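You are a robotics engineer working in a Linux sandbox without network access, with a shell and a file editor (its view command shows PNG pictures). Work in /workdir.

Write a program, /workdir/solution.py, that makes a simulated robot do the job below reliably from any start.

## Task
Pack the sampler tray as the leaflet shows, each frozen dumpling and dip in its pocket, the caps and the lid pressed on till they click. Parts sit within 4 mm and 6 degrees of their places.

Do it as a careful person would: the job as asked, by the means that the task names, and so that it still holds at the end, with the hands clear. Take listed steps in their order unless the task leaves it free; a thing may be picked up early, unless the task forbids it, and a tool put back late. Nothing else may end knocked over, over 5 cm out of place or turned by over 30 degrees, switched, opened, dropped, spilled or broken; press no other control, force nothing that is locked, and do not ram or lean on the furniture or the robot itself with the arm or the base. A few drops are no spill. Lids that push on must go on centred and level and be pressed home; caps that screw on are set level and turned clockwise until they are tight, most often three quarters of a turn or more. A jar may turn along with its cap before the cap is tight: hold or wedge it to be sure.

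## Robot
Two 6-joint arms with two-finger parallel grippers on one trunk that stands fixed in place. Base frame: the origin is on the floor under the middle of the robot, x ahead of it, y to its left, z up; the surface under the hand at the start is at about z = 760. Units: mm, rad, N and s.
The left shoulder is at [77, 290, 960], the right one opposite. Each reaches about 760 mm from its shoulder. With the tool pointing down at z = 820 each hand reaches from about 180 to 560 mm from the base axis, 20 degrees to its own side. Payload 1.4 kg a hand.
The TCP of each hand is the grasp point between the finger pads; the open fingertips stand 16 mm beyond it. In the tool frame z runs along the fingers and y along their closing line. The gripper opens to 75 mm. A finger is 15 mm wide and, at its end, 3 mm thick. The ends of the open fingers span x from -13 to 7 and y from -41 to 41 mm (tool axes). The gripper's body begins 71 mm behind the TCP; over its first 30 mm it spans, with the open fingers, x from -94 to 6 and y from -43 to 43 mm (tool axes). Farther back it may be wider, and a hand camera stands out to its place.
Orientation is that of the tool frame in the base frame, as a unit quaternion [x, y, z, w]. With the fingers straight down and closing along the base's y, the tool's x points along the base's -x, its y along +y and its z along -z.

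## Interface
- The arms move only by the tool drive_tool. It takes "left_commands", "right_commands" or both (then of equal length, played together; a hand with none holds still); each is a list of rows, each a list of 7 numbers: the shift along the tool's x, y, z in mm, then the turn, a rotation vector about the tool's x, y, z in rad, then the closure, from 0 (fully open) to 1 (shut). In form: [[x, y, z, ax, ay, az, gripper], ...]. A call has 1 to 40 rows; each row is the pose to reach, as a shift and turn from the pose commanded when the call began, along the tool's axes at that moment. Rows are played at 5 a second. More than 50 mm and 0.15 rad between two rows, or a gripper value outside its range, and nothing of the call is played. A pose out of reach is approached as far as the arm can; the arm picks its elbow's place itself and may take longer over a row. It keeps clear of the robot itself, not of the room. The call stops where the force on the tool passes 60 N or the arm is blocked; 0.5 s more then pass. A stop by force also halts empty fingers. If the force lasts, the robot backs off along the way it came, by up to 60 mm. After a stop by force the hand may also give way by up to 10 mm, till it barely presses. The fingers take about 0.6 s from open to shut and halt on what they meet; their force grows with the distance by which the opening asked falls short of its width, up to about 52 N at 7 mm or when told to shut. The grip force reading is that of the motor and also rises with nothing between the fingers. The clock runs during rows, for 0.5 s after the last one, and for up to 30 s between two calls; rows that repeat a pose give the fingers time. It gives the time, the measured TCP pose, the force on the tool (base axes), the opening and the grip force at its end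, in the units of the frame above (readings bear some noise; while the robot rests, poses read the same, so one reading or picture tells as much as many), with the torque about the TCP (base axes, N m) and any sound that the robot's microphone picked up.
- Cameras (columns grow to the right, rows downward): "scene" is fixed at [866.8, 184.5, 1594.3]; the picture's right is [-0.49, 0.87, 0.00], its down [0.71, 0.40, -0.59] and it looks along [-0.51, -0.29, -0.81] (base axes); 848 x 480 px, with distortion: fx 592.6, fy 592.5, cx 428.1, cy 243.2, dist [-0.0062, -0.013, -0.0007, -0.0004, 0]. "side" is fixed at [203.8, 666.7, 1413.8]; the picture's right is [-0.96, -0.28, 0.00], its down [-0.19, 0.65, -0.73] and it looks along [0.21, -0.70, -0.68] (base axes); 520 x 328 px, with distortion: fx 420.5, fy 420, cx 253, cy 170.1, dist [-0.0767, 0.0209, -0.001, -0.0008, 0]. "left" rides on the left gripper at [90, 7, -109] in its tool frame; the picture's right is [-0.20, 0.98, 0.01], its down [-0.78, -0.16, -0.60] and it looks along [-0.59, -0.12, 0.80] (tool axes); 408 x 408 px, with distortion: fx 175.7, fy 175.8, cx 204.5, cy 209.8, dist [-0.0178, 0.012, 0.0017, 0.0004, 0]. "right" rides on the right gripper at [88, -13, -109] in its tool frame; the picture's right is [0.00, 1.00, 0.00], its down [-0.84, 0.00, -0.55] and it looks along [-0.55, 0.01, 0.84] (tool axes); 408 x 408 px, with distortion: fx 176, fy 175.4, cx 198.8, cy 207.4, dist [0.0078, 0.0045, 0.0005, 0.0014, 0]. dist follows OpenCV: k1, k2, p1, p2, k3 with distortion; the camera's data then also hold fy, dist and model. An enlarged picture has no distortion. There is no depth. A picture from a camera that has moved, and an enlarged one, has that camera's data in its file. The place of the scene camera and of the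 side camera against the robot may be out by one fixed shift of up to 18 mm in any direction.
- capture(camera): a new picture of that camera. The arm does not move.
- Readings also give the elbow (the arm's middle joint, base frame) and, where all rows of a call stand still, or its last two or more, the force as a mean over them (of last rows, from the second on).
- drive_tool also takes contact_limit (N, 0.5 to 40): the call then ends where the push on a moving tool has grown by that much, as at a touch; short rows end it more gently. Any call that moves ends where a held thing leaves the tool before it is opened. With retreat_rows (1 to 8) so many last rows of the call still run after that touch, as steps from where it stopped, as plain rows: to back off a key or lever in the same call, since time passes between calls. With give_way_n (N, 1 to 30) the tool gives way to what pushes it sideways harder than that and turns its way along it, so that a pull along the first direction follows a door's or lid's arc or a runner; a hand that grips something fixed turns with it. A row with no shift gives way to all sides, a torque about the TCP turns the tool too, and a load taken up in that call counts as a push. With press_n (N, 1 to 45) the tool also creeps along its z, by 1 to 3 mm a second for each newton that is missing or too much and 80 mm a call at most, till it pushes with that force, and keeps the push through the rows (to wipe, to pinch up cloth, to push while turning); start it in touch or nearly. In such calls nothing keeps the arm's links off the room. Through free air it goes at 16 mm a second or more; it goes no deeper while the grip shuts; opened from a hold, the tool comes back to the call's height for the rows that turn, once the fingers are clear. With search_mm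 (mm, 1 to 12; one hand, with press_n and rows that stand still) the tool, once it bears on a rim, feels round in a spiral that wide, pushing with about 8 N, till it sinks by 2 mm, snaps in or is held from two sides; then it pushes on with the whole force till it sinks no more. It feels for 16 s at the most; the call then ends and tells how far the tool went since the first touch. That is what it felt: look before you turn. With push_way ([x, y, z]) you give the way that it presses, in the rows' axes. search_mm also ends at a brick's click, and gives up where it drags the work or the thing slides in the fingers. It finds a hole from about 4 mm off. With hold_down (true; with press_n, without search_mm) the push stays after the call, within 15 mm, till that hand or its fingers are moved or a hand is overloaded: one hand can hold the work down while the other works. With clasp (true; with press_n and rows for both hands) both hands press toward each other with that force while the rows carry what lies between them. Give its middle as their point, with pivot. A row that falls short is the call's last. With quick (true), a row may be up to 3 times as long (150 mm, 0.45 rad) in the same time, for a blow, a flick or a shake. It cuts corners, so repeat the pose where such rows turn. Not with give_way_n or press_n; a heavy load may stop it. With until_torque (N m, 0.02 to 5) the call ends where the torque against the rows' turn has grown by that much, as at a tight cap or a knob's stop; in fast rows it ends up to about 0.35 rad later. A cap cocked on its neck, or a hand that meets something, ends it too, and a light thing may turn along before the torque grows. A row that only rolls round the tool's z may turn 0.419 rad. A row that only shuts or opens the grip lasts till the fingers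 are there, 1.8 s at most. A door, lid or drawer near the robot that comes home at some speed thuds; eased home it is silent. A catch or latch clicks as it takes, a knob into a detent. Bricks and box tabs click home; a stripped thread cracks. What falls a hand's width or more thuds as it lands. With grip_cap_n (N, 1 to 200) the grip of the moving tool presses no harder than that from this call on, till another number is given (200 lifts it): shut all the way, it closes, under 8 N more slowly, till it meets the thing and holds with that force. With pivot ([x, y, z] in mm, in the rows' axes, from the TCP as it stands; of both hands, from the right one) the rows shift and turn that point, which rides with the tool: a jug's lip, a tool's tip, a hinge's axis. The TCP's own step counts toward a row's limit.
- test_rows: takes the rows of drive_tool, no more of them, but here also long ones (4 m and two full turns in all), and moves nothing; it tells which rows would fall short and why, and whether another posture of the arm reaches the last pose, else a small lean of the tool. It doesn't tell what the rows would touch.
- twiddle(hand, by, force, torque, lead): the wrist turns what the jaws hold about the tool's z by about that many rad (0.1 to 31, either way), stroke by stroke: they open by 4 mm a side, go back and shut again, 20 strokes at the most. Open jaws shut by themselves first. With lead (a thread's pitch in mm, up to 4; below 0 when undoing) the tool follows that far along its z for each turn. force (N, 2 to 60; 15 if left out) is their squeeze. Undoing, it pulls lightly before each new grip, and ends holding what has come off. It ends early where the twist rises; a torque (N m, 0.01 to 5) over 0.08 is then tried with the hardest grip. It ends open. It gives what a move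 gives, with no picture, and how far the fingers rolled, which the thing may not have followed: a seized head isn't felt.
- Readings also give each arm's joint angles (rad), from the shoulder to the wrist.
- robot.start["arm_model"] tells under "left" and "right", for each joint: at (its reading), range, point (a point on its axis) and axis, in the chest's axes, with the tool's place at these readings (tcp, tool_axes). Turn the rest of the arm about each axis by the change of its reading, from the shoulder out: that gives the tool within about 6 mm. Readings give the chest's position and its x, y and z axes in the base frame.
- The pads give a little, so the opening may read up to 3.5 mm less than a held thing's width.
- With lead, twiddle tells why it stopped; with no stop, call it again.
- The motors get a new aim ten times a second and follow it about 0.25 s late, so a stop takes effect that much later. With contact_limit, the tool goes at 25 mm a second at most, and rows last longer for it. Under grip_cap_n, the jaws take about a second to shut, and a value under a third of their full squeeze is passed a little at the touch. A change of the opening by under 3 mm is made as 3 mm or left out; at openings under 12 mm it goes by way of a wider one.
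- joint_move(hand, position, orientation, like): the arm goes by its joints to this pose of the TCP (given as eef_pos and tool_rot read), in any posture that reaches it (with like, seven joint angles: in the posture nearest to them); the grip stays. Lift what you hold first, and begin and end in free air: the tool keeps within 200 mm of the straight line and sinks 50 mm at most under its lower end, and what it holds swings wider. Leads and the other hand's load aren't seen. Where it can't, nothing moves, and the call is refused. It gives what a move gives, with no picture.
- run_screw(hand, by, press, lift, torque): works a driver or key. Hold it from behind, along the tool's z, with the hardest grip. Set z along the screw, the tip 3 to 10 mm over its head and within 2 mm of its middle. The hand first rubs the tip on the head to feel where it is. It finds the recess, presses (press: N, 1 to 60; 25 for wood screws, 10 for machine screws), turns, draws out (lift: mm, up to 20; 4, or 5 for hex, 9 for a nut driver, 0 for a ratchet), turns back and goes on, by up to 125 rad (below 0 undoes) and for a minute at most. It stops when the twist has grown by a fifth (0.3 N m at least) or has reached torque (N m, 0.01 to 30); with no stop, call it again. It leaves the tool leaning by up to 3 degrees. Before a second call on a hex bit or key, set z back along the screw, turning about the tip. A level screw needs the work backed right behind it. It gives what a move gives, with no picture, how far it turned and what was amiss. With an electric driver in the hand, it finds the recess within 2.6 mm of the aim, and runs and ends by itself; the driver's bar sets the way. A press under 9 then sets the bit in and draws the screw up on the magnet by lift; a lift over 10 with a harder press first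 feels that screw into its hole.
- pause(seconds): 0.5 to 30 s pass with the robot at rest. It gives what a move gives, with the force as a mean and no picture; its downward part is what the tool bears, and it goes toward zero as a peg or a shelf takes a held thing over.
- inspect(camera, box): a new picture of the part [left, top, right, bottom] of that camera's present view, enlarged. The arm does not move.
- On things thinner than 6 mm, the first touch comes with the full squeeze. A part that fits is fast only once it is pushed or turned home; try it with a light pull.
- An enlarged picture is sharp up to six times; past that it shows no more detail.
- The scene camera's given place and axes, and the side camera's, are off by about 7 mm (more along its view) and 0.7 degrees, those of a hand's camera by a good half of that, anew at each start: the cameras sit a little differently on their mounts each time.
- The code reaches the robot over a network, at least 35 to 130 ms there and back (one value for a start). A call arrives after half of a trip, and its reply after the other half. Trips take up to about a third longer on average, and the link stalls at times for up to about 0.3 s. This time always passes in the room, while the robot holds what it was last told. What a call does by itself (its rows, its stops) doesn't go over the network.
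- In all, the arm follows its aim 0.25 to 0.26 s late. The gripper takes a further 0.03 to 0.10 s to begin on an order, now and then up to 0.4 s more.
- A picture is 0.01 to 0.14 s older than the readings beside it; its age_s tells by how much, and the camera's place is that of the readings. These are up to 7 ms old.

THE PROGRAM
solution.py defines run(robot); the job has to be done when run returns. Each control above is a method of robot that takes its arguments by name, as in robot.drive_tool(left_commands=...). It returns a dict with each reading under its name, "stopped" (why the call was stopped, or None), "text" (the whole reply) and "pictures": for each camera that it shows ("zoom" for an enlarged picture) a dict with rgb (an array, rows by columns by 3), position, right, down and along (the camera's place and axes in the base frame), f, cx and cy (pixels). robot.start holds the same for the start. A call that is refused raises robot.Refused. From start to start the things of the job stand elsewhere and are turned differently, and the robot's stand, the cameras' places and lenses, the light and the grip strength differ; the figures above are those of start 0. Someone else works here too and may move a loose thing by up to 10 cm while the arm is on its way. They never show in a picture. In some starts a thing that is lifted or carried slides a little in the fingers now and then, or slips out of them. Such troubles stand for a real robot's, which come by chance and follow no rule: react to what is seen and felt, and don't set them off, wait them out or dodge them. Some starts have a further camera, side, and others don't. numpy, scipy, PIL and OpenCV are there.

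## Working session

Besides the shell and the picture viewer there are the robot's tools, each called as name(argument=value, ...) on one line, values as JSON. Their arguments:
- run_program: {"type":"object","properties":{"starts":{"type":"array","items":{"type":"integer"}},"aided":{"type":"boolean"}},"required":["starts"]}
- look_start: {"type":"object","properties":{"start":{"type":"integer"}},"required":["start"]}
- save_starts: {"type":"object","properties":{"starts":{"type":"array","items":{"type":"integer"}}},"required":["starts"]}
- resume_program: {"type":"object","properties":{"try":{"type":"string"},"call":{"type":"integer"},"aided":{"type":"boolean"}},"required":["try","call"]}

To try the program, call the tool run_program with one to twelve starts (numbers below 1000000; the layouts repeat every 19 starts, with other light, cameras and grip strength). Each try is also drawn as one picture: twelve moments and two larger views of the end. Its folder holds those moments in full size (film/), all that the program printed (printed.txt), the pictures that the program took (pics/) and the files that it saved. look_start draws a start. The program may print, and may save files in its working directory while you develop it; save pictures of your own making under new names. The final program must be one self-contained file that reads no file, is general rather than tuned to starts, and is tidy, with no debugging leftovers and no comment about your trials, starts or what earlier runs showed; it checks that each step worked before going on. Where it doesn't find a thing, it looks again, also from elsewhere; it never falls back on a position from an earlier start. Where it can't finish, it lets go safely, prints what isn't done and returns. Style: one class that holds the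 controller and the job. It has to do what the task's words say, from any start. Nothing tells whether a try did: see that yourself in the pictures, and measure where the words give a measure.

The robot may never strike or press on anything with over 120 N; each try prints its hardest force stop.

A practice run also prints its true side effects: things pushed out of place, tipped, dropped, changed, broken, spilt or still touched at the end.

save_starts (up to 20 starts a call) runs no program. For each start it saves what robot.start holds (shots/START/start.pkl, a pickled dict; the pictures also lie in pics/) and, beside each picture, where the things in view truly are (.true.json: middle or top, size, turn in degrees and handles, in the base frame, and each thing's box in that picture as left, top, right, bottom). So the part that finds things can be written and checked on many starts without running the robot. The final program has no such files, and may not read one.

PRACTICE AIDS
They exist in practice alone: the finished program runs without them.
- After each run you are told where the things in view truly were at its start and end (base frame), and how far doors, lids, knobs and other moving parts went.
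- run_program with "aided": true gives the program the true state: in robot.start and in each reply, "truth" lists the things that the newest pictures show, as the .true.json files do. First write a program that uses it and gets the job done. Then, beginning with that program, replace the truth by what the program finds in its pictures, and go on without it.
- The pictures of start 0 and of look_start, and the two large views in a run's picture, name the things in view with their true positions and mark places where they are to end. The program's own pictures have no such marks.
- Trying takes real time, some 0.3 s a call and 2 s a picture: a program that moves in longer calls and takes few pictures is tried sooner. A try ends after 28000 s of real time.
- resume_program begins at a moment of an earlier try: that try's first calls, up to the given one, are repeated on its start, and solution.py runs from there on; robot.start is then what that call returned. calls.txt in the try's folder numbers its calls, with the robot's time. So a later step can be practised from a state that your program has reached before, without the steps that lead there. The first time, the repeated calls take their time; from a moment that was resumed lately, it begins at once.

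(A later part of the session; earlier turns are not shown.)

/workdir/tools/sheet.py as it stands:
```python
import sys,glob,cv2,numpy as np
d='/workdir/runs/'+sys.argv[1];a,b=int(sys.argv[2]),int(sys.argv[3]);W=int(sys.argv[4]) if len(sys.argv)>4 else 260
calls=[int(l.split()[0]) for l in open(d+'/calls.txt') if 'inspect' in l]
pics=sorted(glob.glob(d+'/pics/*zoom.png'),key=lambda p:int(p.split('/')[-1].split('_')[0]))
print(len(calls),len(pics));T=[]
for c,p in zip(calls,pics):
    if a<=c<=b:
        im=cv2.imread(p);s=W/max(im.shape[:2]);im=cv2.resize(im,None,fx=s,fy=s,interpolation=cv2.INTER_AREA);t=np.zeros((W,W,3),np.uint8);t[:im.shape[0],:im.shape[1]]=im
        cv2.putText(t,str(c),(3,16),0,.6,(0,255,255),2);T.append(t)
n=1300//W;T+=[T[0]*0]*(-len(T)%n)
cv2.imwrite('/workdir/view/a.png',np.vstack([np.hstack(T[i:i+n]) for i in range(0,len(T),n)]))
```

View /workdir/runs/039_start224/film.png

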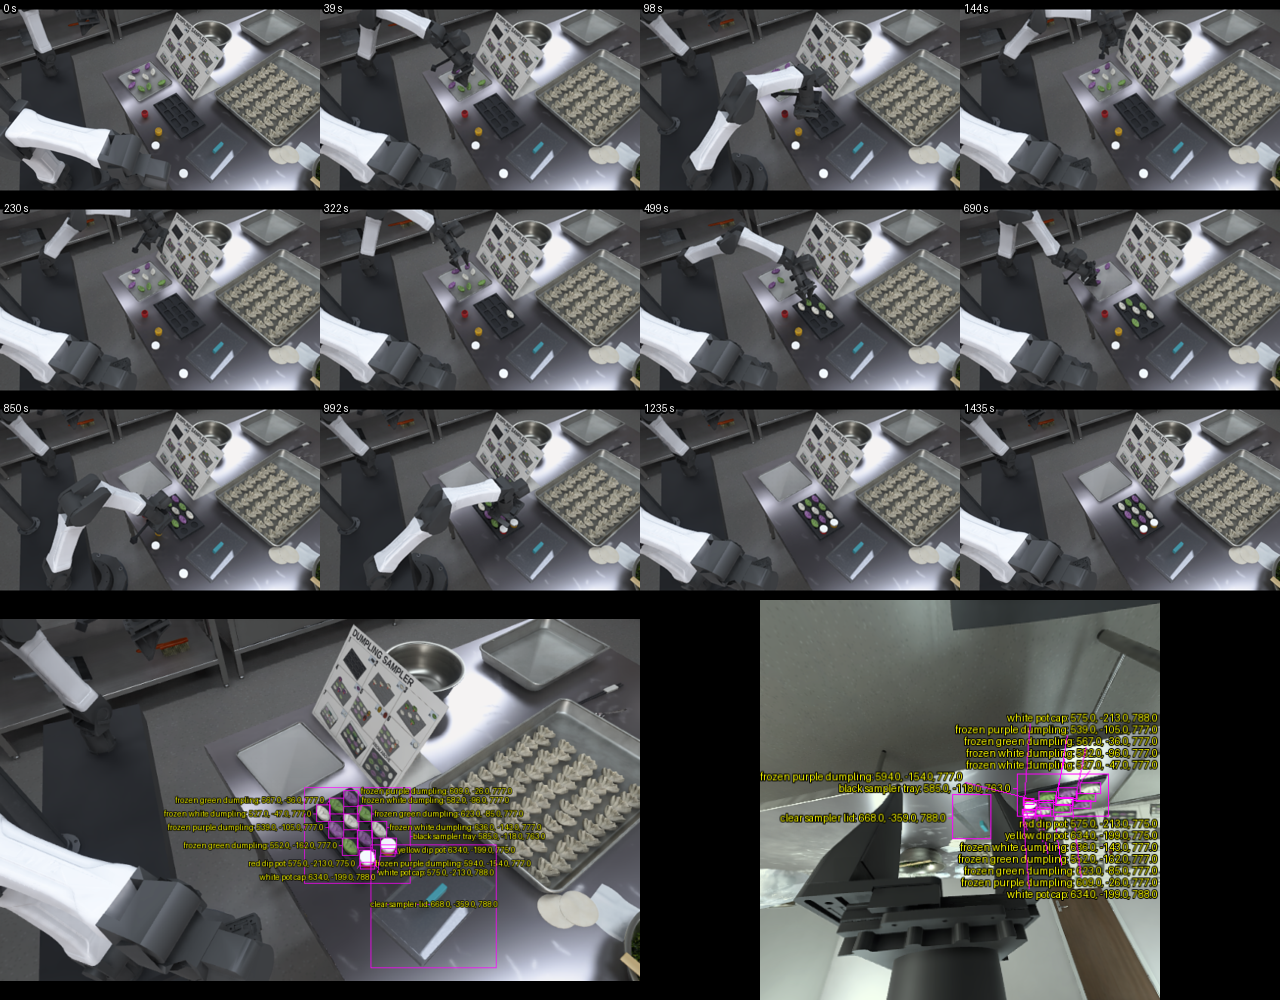

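```bash
cd /workdir && cat src/f_job.py
```

```text
    # Handling

    def close_up(self, hand, part, pose, margin):
        return self.look(hand, carry(pose, part.kind.cloud * self.scale), margin)

    def forget(self, thing):
        """Give up what is known of a part's place, so that it is looked for anew."""
        self.things = [other for other in self.things if other is not thing]
        self.last_seen = thing.pose[:3, 3]

    def confirm(self, hand, thing, between_fingers):
        """Look whether a part still lies about where it did, and note its place."""
        view, spread = self.close_up(hand, thing, thing.pose, 45), STRADDLED if between_fingers else LOOSE
        fit = self.refind(view, thing, thing.pose, spread)
        if fit.support < 0.75:
            steps = 3.5 * corners((-1, 0, 1), (-1, 0, 1), [0]) @ view.eye[:3, :3].T
            others = [self.measure(view, thing, shift(*step) @ thing.pose, spread) for step in steps]
            fit = max([fit] + others, key=lambda other: other.support + 0.05 * (other is fit))
        if fit.support < (0.35 if between_fingers else LIKELY):
            print(f"A {label(thing)} isn't where it was last seen.")
            self.forget(thing)
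            return False
        self.refine(view, thing, fit.pose, 0.3)
        return True

    def approach(self, move):
        """Bring the open fingers down round a part, with an eye on it; False if they don't get there."""
        hand, thing, grasp = move.hand, move.thing, move.grasp
        top, thing.doubt = thing.kind.size[2] - thing.kind.low + 4, np.diag([9, 9, 5, 0, 0, 8])
        self.travel(hand, self.raised(hand, thing.pose @ grasp.tool, top + 35))
        for stage in range(6):
            if not self.confirm(hand, thing, stage > 1):
                return False
            tips = carry(thing.pose @ grasp.tool, hand_points(grasp.width + 12)[0])
            spare = min(self.room(tips, self.tray_solid()).min(), tips[:, 2].min() - thing.pose[2, 3])
            tool = self.raised(hand, thing.pose @ grasp.tool, max(0, 1.3 - spare) if stage else top)
            if stage > 1 and np.linalg.norm((self.true_tool(hand) - tool)[:3, 3] * (1, 1, 1.8)) < 2 + 0.6 * stage:
                return True
            self.slide(hand, tool)
            if not self.settle(hand, tool, (1.3, 1, 2, 1.5) if stage else (2, 3, 3, 3)):
                return False
            if stage:
                self.relax(hand)
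        return False

    def pick_up(self, move):
        """Grip a part and lift it; False if it isn't in the fingers then."""
        hand, thing, grasp = move.hand, move.thing, move.grasp
        arm, kind = self.arms[hand], thing.kind
        thing.pose = thing.pose @ move.take
        for gap in np.minimum(grasp.width + np.array([20, 16, 13, 10, 8]), 75):
            if self.room(carry(thing.pose @ grasp.tool, hand_points(gap)[0]), self.solids(thing)).min() > 2:
                break
        arm.closure = 1 - gap / 75
        if not self.approach(move):
            return False
        self.set_fingers(hand, 0, grip_cap_n=kind.squeeze)
        hold = np.linalg.solve(self.true_tool(hand), thing.pose)
        self.note("gripped", arm.gap, grasp.width, step_between(np.linalg.inv(grasp.tool), hold))
        play = 1.4 + grasp.width / 30
        if not -play < arm.gap + 0.8 - grasp.width < play + 3 * bool(kind.roll):
            print(f"The fingers didn't close squarely on a {label(thing)}.")
            self.set_fingers(hand, gap)
            self.forget(thing)
            return False
        arm.load, arm.hold, arm.width, arm.source = thing, hold, grasp.width, thing.pose
        self.rise(hand)
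        if self.feel_load(hand):
            self.measure_load(hand, self.close_up(hand, thing, thing.pose, 45))
        return bool(arm.load)

    def feel_load(self, hand):
        """Whether the part is still in the fingers; if not, it counts as lost here."""
        arm = self.arms[hand]
        if arm.gap < arm.width - 6 or "left the tool" in str(self.reply.get("stopped")):
            self.note("lost", arm.gap)
            print(f"A {label(arm.load)} slipped out of the fingers.")
            self.forget(arm.load)
            arm.load = None
        return bool(arm.load)

    def measure_load(self, hand, view):
        """Note how the part sits in the fingers."""
        arm = self.arms[hand]
        tool = view.eye @ np.linalg.inv(self.true_mount(hand, self.state))
        fit = self.measure(view, arm.load, tool @ arm.hold, HELD_LID if arm.load.kind is LID else HELD)
        if fit.support < SURE:
            slid = self.refind(view, arm.load, tool @ arm.hold, SLIPPED)
            fit = slid if slid.support > fit.support + 0.15 else fit
        if fit.support > 0.4:
            arm.hold = np.linalg.solve(tool, fit.pose)
            arm.load.pose = self.true_tool(hand) @ arm.hold

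    def watch_tray(self, view):
        """Renew the tray's place from a close view; False if it isn't about where it was."""
        for doubt in (0.7, 7):
            self.loosen_tray(doubt)
            if self.sight_tray(view, strict=doubt < 1):
                return True
        return False

    def above(self, hand, seat, height):
        """The tool's pose that has the held part this high over a seat."""
        return self.raised(hand, seat @ np.linalg.inv(self.arms[hand].hold), height)

    def creep(self, hand, joint, frame, axis, target):
        """Turn one joint alone, which keeps to its path, till the load is down to a target along an axis of a frame."""
        arm = self.arms[hand]
        lags = arm.lags.copy()
        rate = frame[:3, axis] @ self.true_tool(hand)[:3, :3] @ arm_jacobian(hand, arm.q)[:3, joint]
        for share in (0.75, 1, 1):
            rest = step_between(frame, arm.load.pose)[axis] - target
            if rest > 0.8:
                self.follow(hand, [arm.q - np.eye(6)[joint] * share * rest / rate], learn=0.55)
                self.note("creep", joint, step_between(frame, arm.load.pose)[:3], self.reply[hand + "_wrist_force"])
        arm.lags = lags

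    def hook(self, hand, seat):
        """Tip the held cap, let its low side down beside the pot and draw it to the wall, which centres the two."""
        arm = self.arms[hand]
        x, y, z = seat[:3, 3] - (60, 300 * SIDE[hand], 960)
        sides = shift(*seat[:3, 3]) @ turn(2, np.arctan2(y, x) + np.array([0, np.pi]))
        arc = -5.5 * z / np.hypot(x, y) * np.array([1, -1])
        tipped = sides @ shift(arc, 4.5, 11.5) @ turn(0, -10 * DEG) @ np.linalg.inv(sides) @ seat
        tools = tipped @ np.linalg.inv(arm.hold)
        best = self.strain(hand, tools, arm.gap, arm.load, 0).argmin()
        self.slide(hand, tools[best])
        if not self.settle(hand, tools[best], (0.8, 1.5, 2, 5)):
            return False
        for joint, axis, target in ((1, 2, 5.7), (0, 1, -2), (1, 2, 2.7)):
            self.creep(hand, joint, sides[best], axis, target)
        return step_between(seat, arm.load.pose)[2] < 5.5

    def lower(self, hand, seat, tolerance):
        """Let the held part sink from just above a seat; True if it goes all the way."""
        arm = self.arms[hand]
        kind = arm.load.kind
        if kind is CAP and self.over_tray(seat):
            return self.hook(hand, seat)
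        if not self.settle(hand, self.above(hand, seat, kind.hover), tolerance):
            return False
        for depth in (0, 2, 5):
            moved = self.slide(hand, shift(z=-depth) @ seat @ np.linalg.inv(arm.hold), 4, learn=0)
            miss = step_between(seat, arm.load.pose)
            self.note("lower", depth, miss / (1, 1, 1, DEG, DEG, DEG), self.reply[hand + "_wrist_force"], arm.gap)
            if miss[2] < 2 or not moved:
                break
        else:
            self.relax(hand)
            miss = step_between(seat, arm.load.pose)
            self.note("eased", miss / (1, 1, 1, DEG, DEG, DEG))
        return miss[2] < 0.65 * kind.sink and np.linalg.norm(miss[:2]) < 2.2

    def let_go(self, hand):
        """Open the fingers and lift the hand."""
        arm = self.arms[hand]
        thing, arm.load = arm.load, None
        thing.pose = shift(*thing.pose[:3, 3]) @ turn(2, heading(thing.pose))
        self.set_fingers(hand, min(arm.width + 12, 75))
        self.note("opened", step_between(thing.pose, self.true_tool(hand) @ arm.hold) / (1, 1, 1, DEG, DEG, DEG))
        self.rise(hand)

    def lay_aside(self, hand, spot):
        """Set the held part down on a free spot; False if it is lost on the way."""
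        self.travel(hand, self.above(hand, spot, 50))
        if not self.feel_load(hand):
            return False
        self.slide(hand, self.above(hand, spot, 10))
        self.lower(hand, shift(z=-1.5) @ spot, (3, 3, 3, 3))
        self.let_go(hand)
        return True

    def bring(self, move):
        """Take the held part into its slot, with an eye on it and on the tray; False if it doesn't get there."""
        hand, thing = move.hand, move.thing
        height, doubtful = 50, True
        for _ in range(8):
            seat = self.seat(move.slot) @ move.put
            if not np.isfinite(self.readings_for(hand, self.above(hand, seat, 50))).all():
                break
            (self.travel if height == 50 else self.slide)(hand, self.above(hand, seat, height))
            if not self.feel_load(hand):
                break
            view = self.close_up(hand, thing, thing.pose, 85)
            doubtful = not self.watch_tray(view) and doubtful
            if doubtful and thing.kind is LID:
                break
            if doubtful:
                self.rise(hand)
                self.find_tray(hand, 50)
                height, doubtful = 50, np.linalg.norm((self.seat(move.slot) - seat)[:2, 3]) > 5
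                continue
            self.measure_load(hand, view)
            seat = self.seat(move.slot) @ move.put
            if height < 50 and self.lower(hand, seat, (0.6, 1.5, 2, 0.25 if thing.kind is LID else 1.5)):
                return self.feel_load(hand)
            height = thing.kind.hover + 1 if np.linalg.norm((thing.pose - seat)[:2, 3]) < 8 else 50
        return False

    def check_slot(self, hand, slot, limit):
        """Measure the part in a slot, in doubt from three sides; True if it is within this share of the tolerance."""
        misses, self.last_seen = [], self.seat(slot)[:3, 3]
        for side in (0, 1, -1):
            if side:
                self.face(hand, self.body_of(slot.kind, self.seat(slot)), self.last_seen + (-50, 60 * side, 210))
            view = self.close_up(hand, slot, self.seat(slot), 70)
            self.watch_tray(view)
            fit = self.refind(view, slot, self.seat(slot), SEATED)
            self.note("check", slot.colour, slot.kind.name, round(fit.support, 2), step_between(self.seat(slot), fit.pose) / (1, 1, 1, DEG, DEG, DEG))
            if fit.support > LIKELY:
                misses.append(step_between(self.seat(slot), fit.pose))
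                miss = np.median(misses, axis=0)
                twist = np.linalg.norm(miss[5:] if slot.kind.turns == 2 else miss[3:])
                if max(np.linalg.norm(miss[:2]) / TOLERANCE[0], twist / TOLERANCE[1]) < limit - 0.12 * (side > -1):
                    slot.lies = shift(*slot.place * self.scale) @ nudge(miss)
                    return True
        print(f"A {label(slot)} doesn't sit well enough in its place.")
        slot.lies = None
        if misses:
            self.locate(hand, slot, self.seat(slot) @ nudge(np.median(misses, axis=0) * (1, 1, 1, 0, 0, 1)))
        return False

    def fill(self, slot):
        """Move a part toward a slot; False on a setback."""
        move = self.plan(slot)
        hand, clicks = move.hand, self.clicks
        self.spy_move(move)
        if not self.pick_up(move):
            return False
        if not move.slot:
            self.arms[hand].hold = self.arms[hand].hold @ np.linalg.inv(move.put)
            if self.lay_aside(hand, move.spot) and move.thing.kind.roll:
                self.forget(move.thing)
            return True
        if not self.bring(move):
            return False
        self.let_go(hand)
        self.forget(move.thing)
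        slot.lies, slot.clicked = np.linalg.solve(self.tray_pose(), move.thing.pose), self.clicks > clicks
        return slot.clicked or self.check_slot(hand, slot, 0.78)

    def press(self, slot):
        """Push a cap or the lid down at its middle with the shut fingertips; True if it clicks."""
        def aim(force):
            q = self.readings_for(hand, np.linalg.solve(self.arms[hand].trim, shift(z=-0.25 * force) @ tool))
            return link_poses(hand, q - joint_give(hand, q, force))[-1]

        top = carry(self.tray_pose() @ slot.lies, (0, 0, slot.kind.size[2] * self.scale))
        yaws, pitches = np.array(list(product(range(-90, 91, 10), range(8, 45, 2)))).T * DEG
        tools = hand_pose(top, yaws, pitches) @ shift(-4.5, 0, -16)
        levers = np.linalg.norm((carry(tools @ FINGERS_DOWN, [(0, 0, 60) - WRIST_TO_TCP])[:, 0] - top)[:, :2], axis=1)
        costs = {hand: self.strain(hand, tools, 0, None, 8) + (levers / 15) ** 2 for hand in SIDE}
        hand = min(SIDE, key=lambda hand: costs[hand].min())
        tool, clicks, tray = tools[costs[hand].argmin()], self.clicks, self.tray_pose()
        self.travel(hand, self.raised(hand, tool, 25))
        self.watch_tray(self.close_up(hand, slot, self.seat(slot), 85))
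        tool = self.tray_pose() @ np.linalg.solve(tray, tool)
        self.set_fingers(hand, 0, grip_cap_n=20)
        self.slide(hand, shift(z=5) @ tool)
        self.settle(hand, shift(z=5) @ tool, (1, 1.5, 2, 3))
        self.slide(hand, shift(z=-2) @ tool, learn=0)
        for force in range(6, 55, 6):
            pulse = [aim(part) for part in range(min(force, STEADY_PUSH), force + 1, 6)]
            moved = self.play(hand, pulse + pulse[::-1])
            slot.clicked = self.clicks > clicks
            self.note("press", force, self.true_tool(hand)[:3, 3] - tool[:3, 3], self.reply[hand + "_wrist_force"], slot.clicked)
            if slot.clicked or not moved:
                break
        if moved:
            self.play(hand, [aim(less) for less in np.linspace(min(force, STEADY_PUSH), 0, 5)[1:]])
        self.slide(hand, self.raised(hand, tool, 25), learn=0)
        self.set_fingers(hand, 75)
        if not slot.clicked:
            self.check_slot(hand, slot, 0.78 * (1 - self.setbacks % 2))  # every second time, it is set on anew
        return slot.clicked

    def withdraw(self):
        """Put back what a hand still holds and lift the hand clear."""
        arm = self.arms[self.busy]
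        self.rise(self.busy)
        if arm.load:
            self.lay_aside(self.busy, arm.source)

    # The job

    def sight_fingers(self, hand):
        """Measure where the fingertips are against the hand's camera, before a background that shows them."""
        shifts = ARM_STATE[hand].start + np.arange(18, 21)
        for y, pitch in product((130, 280), (0.85, 0.25, 0.55)):
            self.travel(hand, hand_pose((360, y * SIDE[hand], 1000), 0, pitch))
            tool = self.true_tool(hand)
            view = self.look(hand, carry(tool, np.vstack(FINGERS)), 14)
            fit = self.fit_fingers(view, tool)
            self.spy_fit("fingers", view, line_outline(FINGERS), fit, tool)
            if fit.support > 0.85:
                self.state[shifts] += step_between(fit.pose, tool)[:3]
                self.spread[shifts, shifts] = np.array([0.3, 0.2, 0.4]) ** 2
                return

    def find_tray(self, hand, doubt):
        """Find the tray from above, near its last place or else anywhere."""
        if doubt:
            self.loosen_tray(doubt)
        for y, yaw in product((130, 0, 250), (0, -0.5, 0.5)):
            self.travel(hand, hand_pose((320, y * SIDE[hand], 1010), yaw * SIDE[hand], 0.25))
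            if doubt < 100 and self.sight_tray(self.look(hand, self.tray_points(), 40)):
                return
            if self.search_tray(self.look(hand, corners((350, 680), (-450, 250), [self.table]))):
                return
        raise RuntimeError("the sampler tray was not found")

    def calibrate_arm(self, hand):
        """Look at the tray from all round till the arm's errors are known."""
        good = 0
        for _ in range(16):
            eye = self.state[:3] + self.random.uniform((-260, -70, 140), (-60, 280, 270)) * (1, SIDE[hand], 1)
            good += self.sight_tray(self.face(hand, self.tray_points(), eye + (0, 0, 60 * (good < 2)), 15, ease=-10))
            if good == 8:
                return
        raise RuntimeError(f"the {hand} arm could not be calibrated")

    def prepare(self):
        """Calibrate both arms, read the leaflet and find all parts."""
        self.sight_fingers("left")
        self.sight_fingers("right")
        self.find_tray("right", 300)
        self.find_tray("left", 0)
        self.find_leaflet("left")
        self.calibrate_arm("left")
        self.read_leaflet("left")
        self.calibrate_arm("right")
        self.survey(self.state[:3] - (80, 0, 0), 3)
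        self.last_seen = np.median([self.state[:3]] + [thing.pose[:3, 3] for thing in self.things], axis=0)
        self.search()
        self.worktop = Delaunay(np.vstack([self.body_of(thing.kind, thing.pose) for thing in self.things])[:, :2])
        self.steel = Delaunay(np.vstack([self.body_of(DUMPLING, thing.pose @ np.diag([0.6, 0.6, 0, 1]))
                                         for thing in self.things if thing.kind is DUMPLING])[:, :2])

    def check_filling(self):
        """Look the packed parts over from above; those that don't lie well count as loose again."""
        hand = "right" if self.state[1] < 0 else "left"
        self.loosen_tray(2)
        if not self.sight_tray(self.face(hand, self.tray_points(), self.state[:3] + (-60, 0, 240))):
            self.find_tray(hand, 50)
            return False
        packed = [slot for slot in self.slots if slot.lies is not None and slot.kind is not LID]
        uppermost = {tuple(slot.place[:2]): slot for slot in packed}.values()
        return all([self.check_slot(hand, slot, 0.86) for slot in uppermost if not slot.clicked])

    def advance(self, slot):
        """Take one step toward having a slot filled and, if it has to click, pressed home; False on a setback."""
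        if slot.lies is not None:
            return self.press(slot)
        self.search()
        wary = slot.kind is LID or self.setbacks >= (1 if slot.kind is CAP else 3)
        if wary and not any(self.over_tray(thing.pose) for thing in self.things) and not self.check_filling():
            return False
        return self.fill(slot)

    def undone(self):
        return [slot for slot in self.slots if slot.lies is None or (slot.kind.name in CLICKING and not slot.clicked)]

    def work(self):
        """Go through the leaflet's steps in their order."""
        for _ in range(50):
            undone = self.undone()
            if not undone or self.setbacks > PATIENCE:
                return
            if not self.advance(undone[0]):
                print(f"The step for a {label(undone[0])} has to be repeated.")
                self.setbacks += 1
                self.withdraw()
            elif len(self.undone()) < len(undone):
                self.setbacks = 0

    def pack(self):
        """Do the whole job; whatever stops it, put the load down, take the hands away and tell what is left."""
        try:
            self.prepare()
            self.work()
        except Exception as trouble:
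            print("Stopped:", trouble)
        self.withdraw()
        self.park(self.busy)
        left = [label(slot) for slot in self.undone()] if self.slots else ["the whole job"]
        print("Not done: " + ", ".join(left) if left else "The tray is packed; caps and lid have clicked.")
```

```bash
cd /workdir && cat src/d_parts.py
```

```text
    # Finding parts

    def everything(self):
        """The loose parts and the packed ones."""
        return self.things + [SimpleNamespace(kind=slot.kind, colour=slot.colour, pose=self.tray_pose() @ slot.lies)
                              for slot in self.slots if slot.lies is not None]

    def outline_of(self, kind, pose):
        """The outline of a part, less what is sunk into the tray; of a cap on the table only the top stands out."""
        if self.over_tray(pose):
            sunk = self.state[2] - 1 - pose[2, 3]
        else:
            sunk = 9.9 * self.scale * (kind is CAP and pose[2, 3] < self.table + 20)
        cloud = np.maximum(kind.cloud * self.scale, (-np.inf, -np.inf, sunk))
        return lambda eye: silhouette(cloud, eye)

    def body_of(self, kind, pose):
        return carry(pose, kind.body * self.scale)

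    @staticmethod
    def colour_at(view, pixels, names):
        """The one of these colours that most of the pixels have, or None."""
        tints = sample(view.tints, pixels)[sample(view.clear, pixels) > 0.99] @ (1, 1j)
        hues, strengths = np.array(list(COLOURS.values())).T
        nearest = 1 + np.abs(np.angle(tints[:, None] / np.exp(1j * hues[1:] * DEG))).argmin(1)
        votes = np.bincount(nearest * (np.abs(tints) > 0.45 * strengths[nearest]), minlength=len(COLOURS))
        count, name = max((count, name) for count, name in zip(votes, COLOURS) if name in names)
        return name if count > max(len(pixels) / 5, len(tints) / 3) else None

    def over_tray(self, pose, margin=0):
        place = np.linalg.solve(self.tray_pose(), pose)[:2, 3]
        return (np.abs(place) < np.array([125.5, 74.8]) * self.scale + margin).all()

    def crispness(self, view, outline, pose):
        """How well (0 to 1) a sharp edge, of whatever colours, runs along the part of an outline that shows."""
        _, pixels, normals = self.draw(view, outline, pose)
        zoom = view.f / np.linalg.norm((view.eye - pose)[:3, 3])
        width = max(1, 0.3 * zoom)
        down, across = np.gradient(blur(np.log(view.rgb + 8), width) * width, axis=(0, 1))
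        edges = blur(np.dstack([across ** 2 - down ** 2, 2 * across * down, across ** 2 + down ** 2])
                     @ np.repeat(np.eye(3, dtype=np.float32), 3, 0), width)
        lines = pixels[:, None] + max(5, 2.5 * zoom) * np.array([[0], [-1], [1]]) * normals[:, None]
        on, inside, outside = np.moveaxis(sample(edges, lines), 1, 0)
        aligned = np.maximum((on[:, :2] * either_way(normals)[:, 2:]).sum(1), 0)
        shares = aligned / (on[:, 2] + 3 * np.minimum(inside, outside)[:, 2] + 0.004 ** 2)
        return np.average(shares, weights=(sample(view.clear, pixels) > 0.99) + 1e-6)

    def resembles(self, view, part, pose, pixels):
        """Whether an outline holds the part's colour; white must also stand out from the dark tray or show pleats."""
        core, inside, around = (pixels.mean(0) + (pixels - pixels.mean(0)) * np.resize(reach, (len(pixels), 1))
                                for reach in ([0.15, 0.3, 0.45, 0.6], [0.5, 0.7, 0.85], [1.2, 1.4]))
        if self.colour_at(view, inside, COLOURS) != part.colour:
            return False
        if part.colour != "white":
            return True
        if self.over_tray(pose) and pose[2, 3] < self.state[2] + 5:
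            return np.median(sample(view.rgb, inside)) > 1.6 * np.percentile(sample(view.rgb, around), 40)
        shading = np.ptp(np.percentile(sample(self.guide(view, "grey"), core), (15, 75)))
        return part.kind is not DUMPLING or shading > 0.055

    def measure(self, view, part, pose, spread):
        """Fit a part's outline near a pose. A white dumpling's is faint at best, so it gets credit for that."""
        spread = np.array(spread) * (1, 1, 1, DEG, DEG, DEG if part.kind.turns <= 2 else 1e-5)
        if part.kind is CAP and self.over_tray(pose) and part is not self.arms[view.hand].load:
            spread = np.maximum(spread, COCKED)
        if part.kind.roll:
            spread = np.maximum(spread, TUMBLED)
        outline = self.outline_of(part.kind, pose)
        fit = self.align(view, part.colour, outline, pose, np.diag(spread ** 2), 3)
        fit.support = 0
        if fit.shown > 0.3 and self.resembles(view, part, fit.pose, self.draw(view, outline, fit.pose)[1]):
            credit = 0.1 * (label(part) == "white dumpling")
            fit.support = self.crispness(view, outline, fit.pose) + credit
        return fit

    def comb(self, view, colour, outline, places, yaws, rise, span, grain):
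        """Hunt for an outline, in these turns, round each of the places that a view shows."""
        found = []
        for place in places:
            if sample(view.clear, project(view, place + corners((-span, 0, span), (-span, 0, span), [rise]))).any():
                found += self.hunt(view, colour, outline, shift(*place) @ turn(2, yaws), place[2] + rise, span, grain)
        return found

    def probe(self, view, part, poses, span):
        """Hunt for a part's outline across the line of sight."""
        middle = carry(poses[0], (0, 0, part.kind.waist))
        ray = unit(view.eye[:3, 3] - middle)
        upright = nudge(np.r_[0, 0, 0, unit(np.cross(ray, (0, 0, 1))) * np.arccos(ray[2])])
        tipped = SimpleNamespace(**{**vars(view), "eye": upright @ view.eye})
        found = self.hunt(tipped, part.colour, self.outline_of(part.kind, poses[0]), upright @ poses,
                          carry(upright, middle)[2], span, 1.2)
        return [(score, np.linalg.solve(upright, pose)) for score, pose in found]

    def refind(self, view, part, pose, spread=LOOSE):
        """The best fit for a part that may lie a little off the given pose."""
        yaws = np.array([0, -0.5, 0.5, -1, 1] if part.kind.turns <= 2 else [0]) * spread[5] * DEG
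        ray, fits, found = (view.eye - pose)[:3, 3], [], self.probe(view, part, pose @ turn(2, yaws), 13)
        for start in [pose] + self.pick_apart(found, 2, 2):
            along = np.linalg.lstsq((ray / spread[:3])[:, None], (pose - start)[:3, 3] / spread[:3], rcond=None)[0]
            fits.append(self.measure(view, part, shift(*along * ray) @ start, spread))
        fit = max(fits, key=lambda fit: fit.support + 0.04 * (fit is fits[0]))
        fit.merit = (fit.support + max([0.8 * fit.support] + [score for score, _ in found])) / 2
        return fit

    @staticmethod
    def refine(view, thing, pose, error):
        """Blend a fit into a part's pose (mm and degrees); a view tells badly how far off its middle and ends are."""
        units = np.array([1, 1, 1, DEG, DEG, DEG])
        ray = unit(np.linalg.solve(thing.pose, view.eye)[:3, 3] - (0, 0, thing.kind.waist))
        square, miss = unit(ray * (0, 1, 1)), step_between(thing.pose, pose) / units
        doubt = thing.doubt + np.diag([1, 1, 1, 0, 0, 4]) * (0.04 + np.sum(np.cross(miss[:3], ray) ** 2) / 4)
        noise = block_diag(np.eye(3) * error ** 2 + np.outer(ray, ray) * (80 if thing.kind.roll else 12),
                           np.eye(3) * 150 - np.outer(square, square) * 147)
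        gain = doubt @ np.linalg.inv(doubt + noise)
        thing.pose, thing.doubt = thing.pose @ nudge(gain @ miss * units), doubt - gain @ doubt

    def postures(self, kind):
        """The ways a part may lie: once the work has begun, it may have fallen."""
        return [kind] + FALLEN[kind.name] * (self.steel is not None)

    def locate(self, hand, slot, pose):
        """Look at a find from several sides and, if it holds up, note the part in the posture that fits best."""
        postures = self.postures(slot.kind)
        height, pitch = (25, 80) if len(postures) > 1 else (6, 0)
        guesses = [SimpleNamespace(kind=kind, colour=slot.colour, pose=pose @ turn(2, flip), merits=[],
                                   doubt=np.diag([25, 25, height, 100 * bool(kind.roll), pitch, 200]))
                   for kind in postures for flip in (0, np.pi)[:1 + (kind.turns == 1)]]
        for eye in VIEWPOINTS[::1 if len(guesses) > 1 else 4]:
            view = self.face(hand, self.body_of(slot.kind, pose), pose[:3, 3] + eye, 14)
            for guess in guesses:
                fit = self.refind(view, guess, guess.pose)
                guess.merits.append(fit.merit)
                if fit.support > 0.45:
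                    self.refine(view, guess, fit.pose, 1.2)
                guess.rank = np.mean(np.maximum(guess.merits, LIKELY)) - 0.02 * bool(guess.kind.roll)
            best = max(guesses, key=lambda guess: guess.rank)
            if max(best.merits) < SURE:
                return
        self.note("LOCATED", slot.colour, slot.kind.name, round(best.kind.roll / DEG), best.pose[:3, 3] - (0, 0, self.table), np.array([np.mean(np.maximum(g.merits, LIKELY)) for g in guesses]))
        certain = np.mean(sorted(best.merits)[-2:]) > (0.65 if best.kind.roll else 0.68)
        if certain and not self.known(slot.colour, best.pose):
            self.things.append(best)

    def known(self, colour, pose):
        """Whether a part of this colour is already noted at this place."""
        return any(part.colour == colour and np.linalg.norm((part.pose - pose)[:2, 3]) < 20
                   for part in self.everything())

    @staticmethod
    def alike(parts, model):
        return [part for part in parts if (part.kind.name, part.colour) == (model.kind.name, model.colour)]

    def missing(self):
        """One open slot for each sort of part of which too few are known."""
        wanted = [slot for slot in self.slots if slot.lies is None]
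        return list({(slot.kind.name, slot.colour): slot for slot in wanted
                     if len(self.alike(self.things, slot)) < len(self.alike(wanted, slot))}.values())

    def gather(self, view, slot, kind, cells):
        """Note the parts for a slot that a view shows in one posture round these places, as long as any are missing."""
        feet = cells + (0, 0, STEEL_FLOOR * (slot.kind is DUMPLING))
        yaws = np.arange(0, 360 / kind.turns, 10 if kind.turns <= 2 else 360) * DEG
        found = self.comb(view, slot.colour, self.outline_of(kind, shift()), feet, yaws, kind.waist, 0.62 * CELL, 1.5)
        for pose in self.pick_apart([find for find in found if find[0] > (0.33 if kind is CAP else LIKELY)], 15, 6):
            if not self.alike(self.missing(), slot):
                return
            fit = self.refind(view, SimpleNamespace(kind=kind, colour=slot.colour), pose)
            if fit.merit > 0.61 and fit.shown > 0.6 and not self.known(slot.colour, fit.pose):
                self.locate(view.hand, slot, pose)

    def survey(self, near, width, height=0):
        """Look for the missing parts this high over the table, in squares so many cells wide, outward from a place."""
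        steps = (np.arange(width) - (width - 1) / 2) * CELL
        squares = []
        for middle in near + corners(*[np.arange(-7, 8) * width * CELL] * 2, [self.table + height - near[2]]):
            cells = middle + corners(steps, steps, [0])
            x, y, _ = cells.T
            usable = (x > 150) & (np.abs(y) < 720) & (np.hypot(x - 60, np.abs(y) - 300) < 690)
            usable &= self.room(cells, self.leaflet_solid()) > -4
            squares += [cells[usable]] * int(usable.any())
        place = near
        while squares and self.missing():
            squares.sort(key=lambda cells: np.linalg.norm(cells.mean(0) - [near, place], axis=1) @ (1, 0.8))
            cells = squares.pop(0)
            place = cells.mean(0)
            hand = self.busy if place[1] * SIDE[self.busy] > -70 else OTHER[self.busy]
            field = (cells[:, None] + corners((-65, 65), (-65, 65), (0, 45))).reshape(-1, 3)
            view = self.face(hand, field, place + (-70, 0, 200 + 45 * width))
            for slot in self.missing():
                for kind in self.postures(slot.kind):
                    self.gather(view, slot, kind, cells)

    def search(self):
        """Survey the table again and again, from where a part was last seen, till none is missing."""
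        for width, height in ((3, 0), (2, 0), (2, 20), (2, 0), (3, 40), (2, 8)):
            self.survey(self.last_seen + self.random.uniform(-20, 20, 3), width, height)
        if self.missing():
            raise RuntimeError("not found: " + ", ".join(map(label, self.missing())))

    # The leaflet

    def fit_leaflet(self, view, places, yaws):
        """Find the leaflet by its panel FROM ABOVE, round these places; False if it doesn't show."""
        spread = np.diag([30, 30, 30, 0.06, 0.06, 0.3]) ** 2
        found = self.comb(view, "grey", leaflet_outline(LEAFLET_FIGURES[:1]), places, yaws, 40, 73, 3)
        for pose, first in product(self.pick_apart(found, 10, 16), (1, 2)):
            for figures in (first, 2, 4):
                fit = self.align(view, "grey", leaflet_outline(LEAFLET_FIGURES[:figures]), pose, spread, 12)
                pose = fit.pose
            if fit.support > 0.8 and fit.shown > 0.6:
                self.leaflet = pose
                return True
        return False

    def find_leaflet(self, hand):
        for y, yaw in product((130, 250, 0), (0, 0.5, -0.5)):
            self.travel(hand, hand_pose((360, y * SIDE[hand], 1000), yaw, 0.85))
            view = self.look(hand, carry(self.lens(hand).eye, corners((-90, 90), (-110, 40), [100])))
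            if self.fit_leaflet(view, corners(range(420, 900, 130), range(-500, 560, 130), [self.table]),
                                np.arange(-52, 53, 4) * DEG):
                return
        raise RuntimeError("the leaflet was not found")

    def read_colours(self, hand, spots, names):
        """Which of these colours the leaflet shows at each spot."""
        patch = corners(range(-5, 6), range(-3, 4), [0])[:, :2]
        patches = [carry(self.leaflet, on_leaflet(spot + patch)) for spot in spots]
        view = self.look(hand, np.vstack(patches), 14)
        return [self.colour_at(view, project(view, patch), names) for patch in patches]

    def read_leaflet(self, hand):
        """List the slots in the order of the leaflet's steps, each with the colour that it shows there."""
        doughs, dips = ["white", "green", "purple"], ["red", "yellow"]
        for _ in range(6):
            eye = carry(self.leaflet, (-230, 110, 240)) + self.random.normal(0, 25, 3)
            view = self.face(hand, carry(self.leaflet, on_leaflet(np.vstack(LEAFLET_FIGURES + [STEP_ICONS]))), eye, 20)
            if not self.fit_leaflet(view, [self.leaflet[:3, 3]], heading(self.leaflet) + np.arange(-9, 10, 3) * DEG):
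                continue
            steps = [self.read_colours(hand, [icon], doughs + dips)[0] for icon in STEP_ICONS]
            plan = self.read_colours(hand, PLAN_MIDDLE + PLAN_SCALE * LONG_POCKETS, doughs)
            slots = []
            for step, icon in zip(steps, STEP_ICONS):
                if step in dips:
                    pots = self.read_colours(hand, icon + DRAWN_POTS, dips)
                    slots += [(POT, colour, (*at, -POCKET_DEPTH)) for colour, at in zip(pots, ROUND_POCKETS)]
                pockets = [at for colour, at in zip(plan, LONG_POCKETS) if colour == step]
                slots += [(DUMPLING, step, (*at, -POCKET_DEPTH)) for at in pockets]
            self.note("leaflet", steps, [c for _, c, _ in slots], plan, self.leaflet[:3, 3] - (0, 0, self.table))
            if sorted(str(colour) for _, colour, _ in slots) == sorted(3 * doughs + dips):
                slots += [(CAP, "white", (*at, CAP_SEAT)) for at in ROUND_POCKETS] + [(LID, "teal", (0, 0, LID_SEAT))]
                self.slots = [SimpleNamespace(kind=kind, colour=colour, place=np.array(place), lies=None, clicked=False)
                              for kind, colour, place in slots]
                return
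        raise RuntimeError("the leaflet could not be read")
```

```bash
cd /workdir/tools && grep -n inspect ../runs/039_start224/calls.txt | awk '{print $1,$2}' | sed 's/^[0-9]*://' | awk '$2>980' | tr '\n' ';' | cut -c1-2500; echo; python sheet.py 039_start224 700 800 215
```

```text
694 984.2;695 984.9;696 985.6;698 989.0;699 989.1;701 992.0;702 992.1;704 995.0;706 997.8;708 1000.3;710 1005.1;712 1007.3;713 1007.7;714 1008.3;715 1009.0;716 1009.7;718 1015.4;719 1015.4;720 1016.1;721 1016.8;722 1017.4;725 1031.2;729 1035.0;733 1038.5;738 1049.5;740 1052.0;742 1054.5;744 1057.5;746 1062.0;748 1064.2;751 1078.8;753 1080.5;756 1083.0;761 1094.4;763 1099.1;765 1102.0;767 1105.2;769 1108.1;771 1110.4;774 1124.8;776 1126.5;783 1132.7;788 1144.1;790 1146.4;792 1149.1;794 1151.7;796 1156.8;798 1159.1;801 1173.6;803 1175.3;807 1178.5;812 1190.1;814 1192.8;816 1195.2;818 1198.0;820 1203.2;822 1205.5;825 1220.2;827 1222.0;833 1227.3;838 1238.7;840 1241.8;842 1244.4;844 1247.1;846 1250.8;848 1254.0;851 1268.3;854 1271.0;867 1283.3;872 1294.8;874 1299.1;876 1303.3;878 1306.0;880 1309.0;882 1311.4;885 1325.5;888 1328.2;892 1331.4;897 1343.1;899 1345.8;901 1348.2;903 1350.9;905 1354.5;907 1357.1;910 1371.2;912 1372.9;918 1378.1;923 1389.7;925 1393.0;927 1395.6;929 1398.5;931 1403.5;933 1405.8;936 1419.9;940 1423.5;944 1426.8;

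311 311
```

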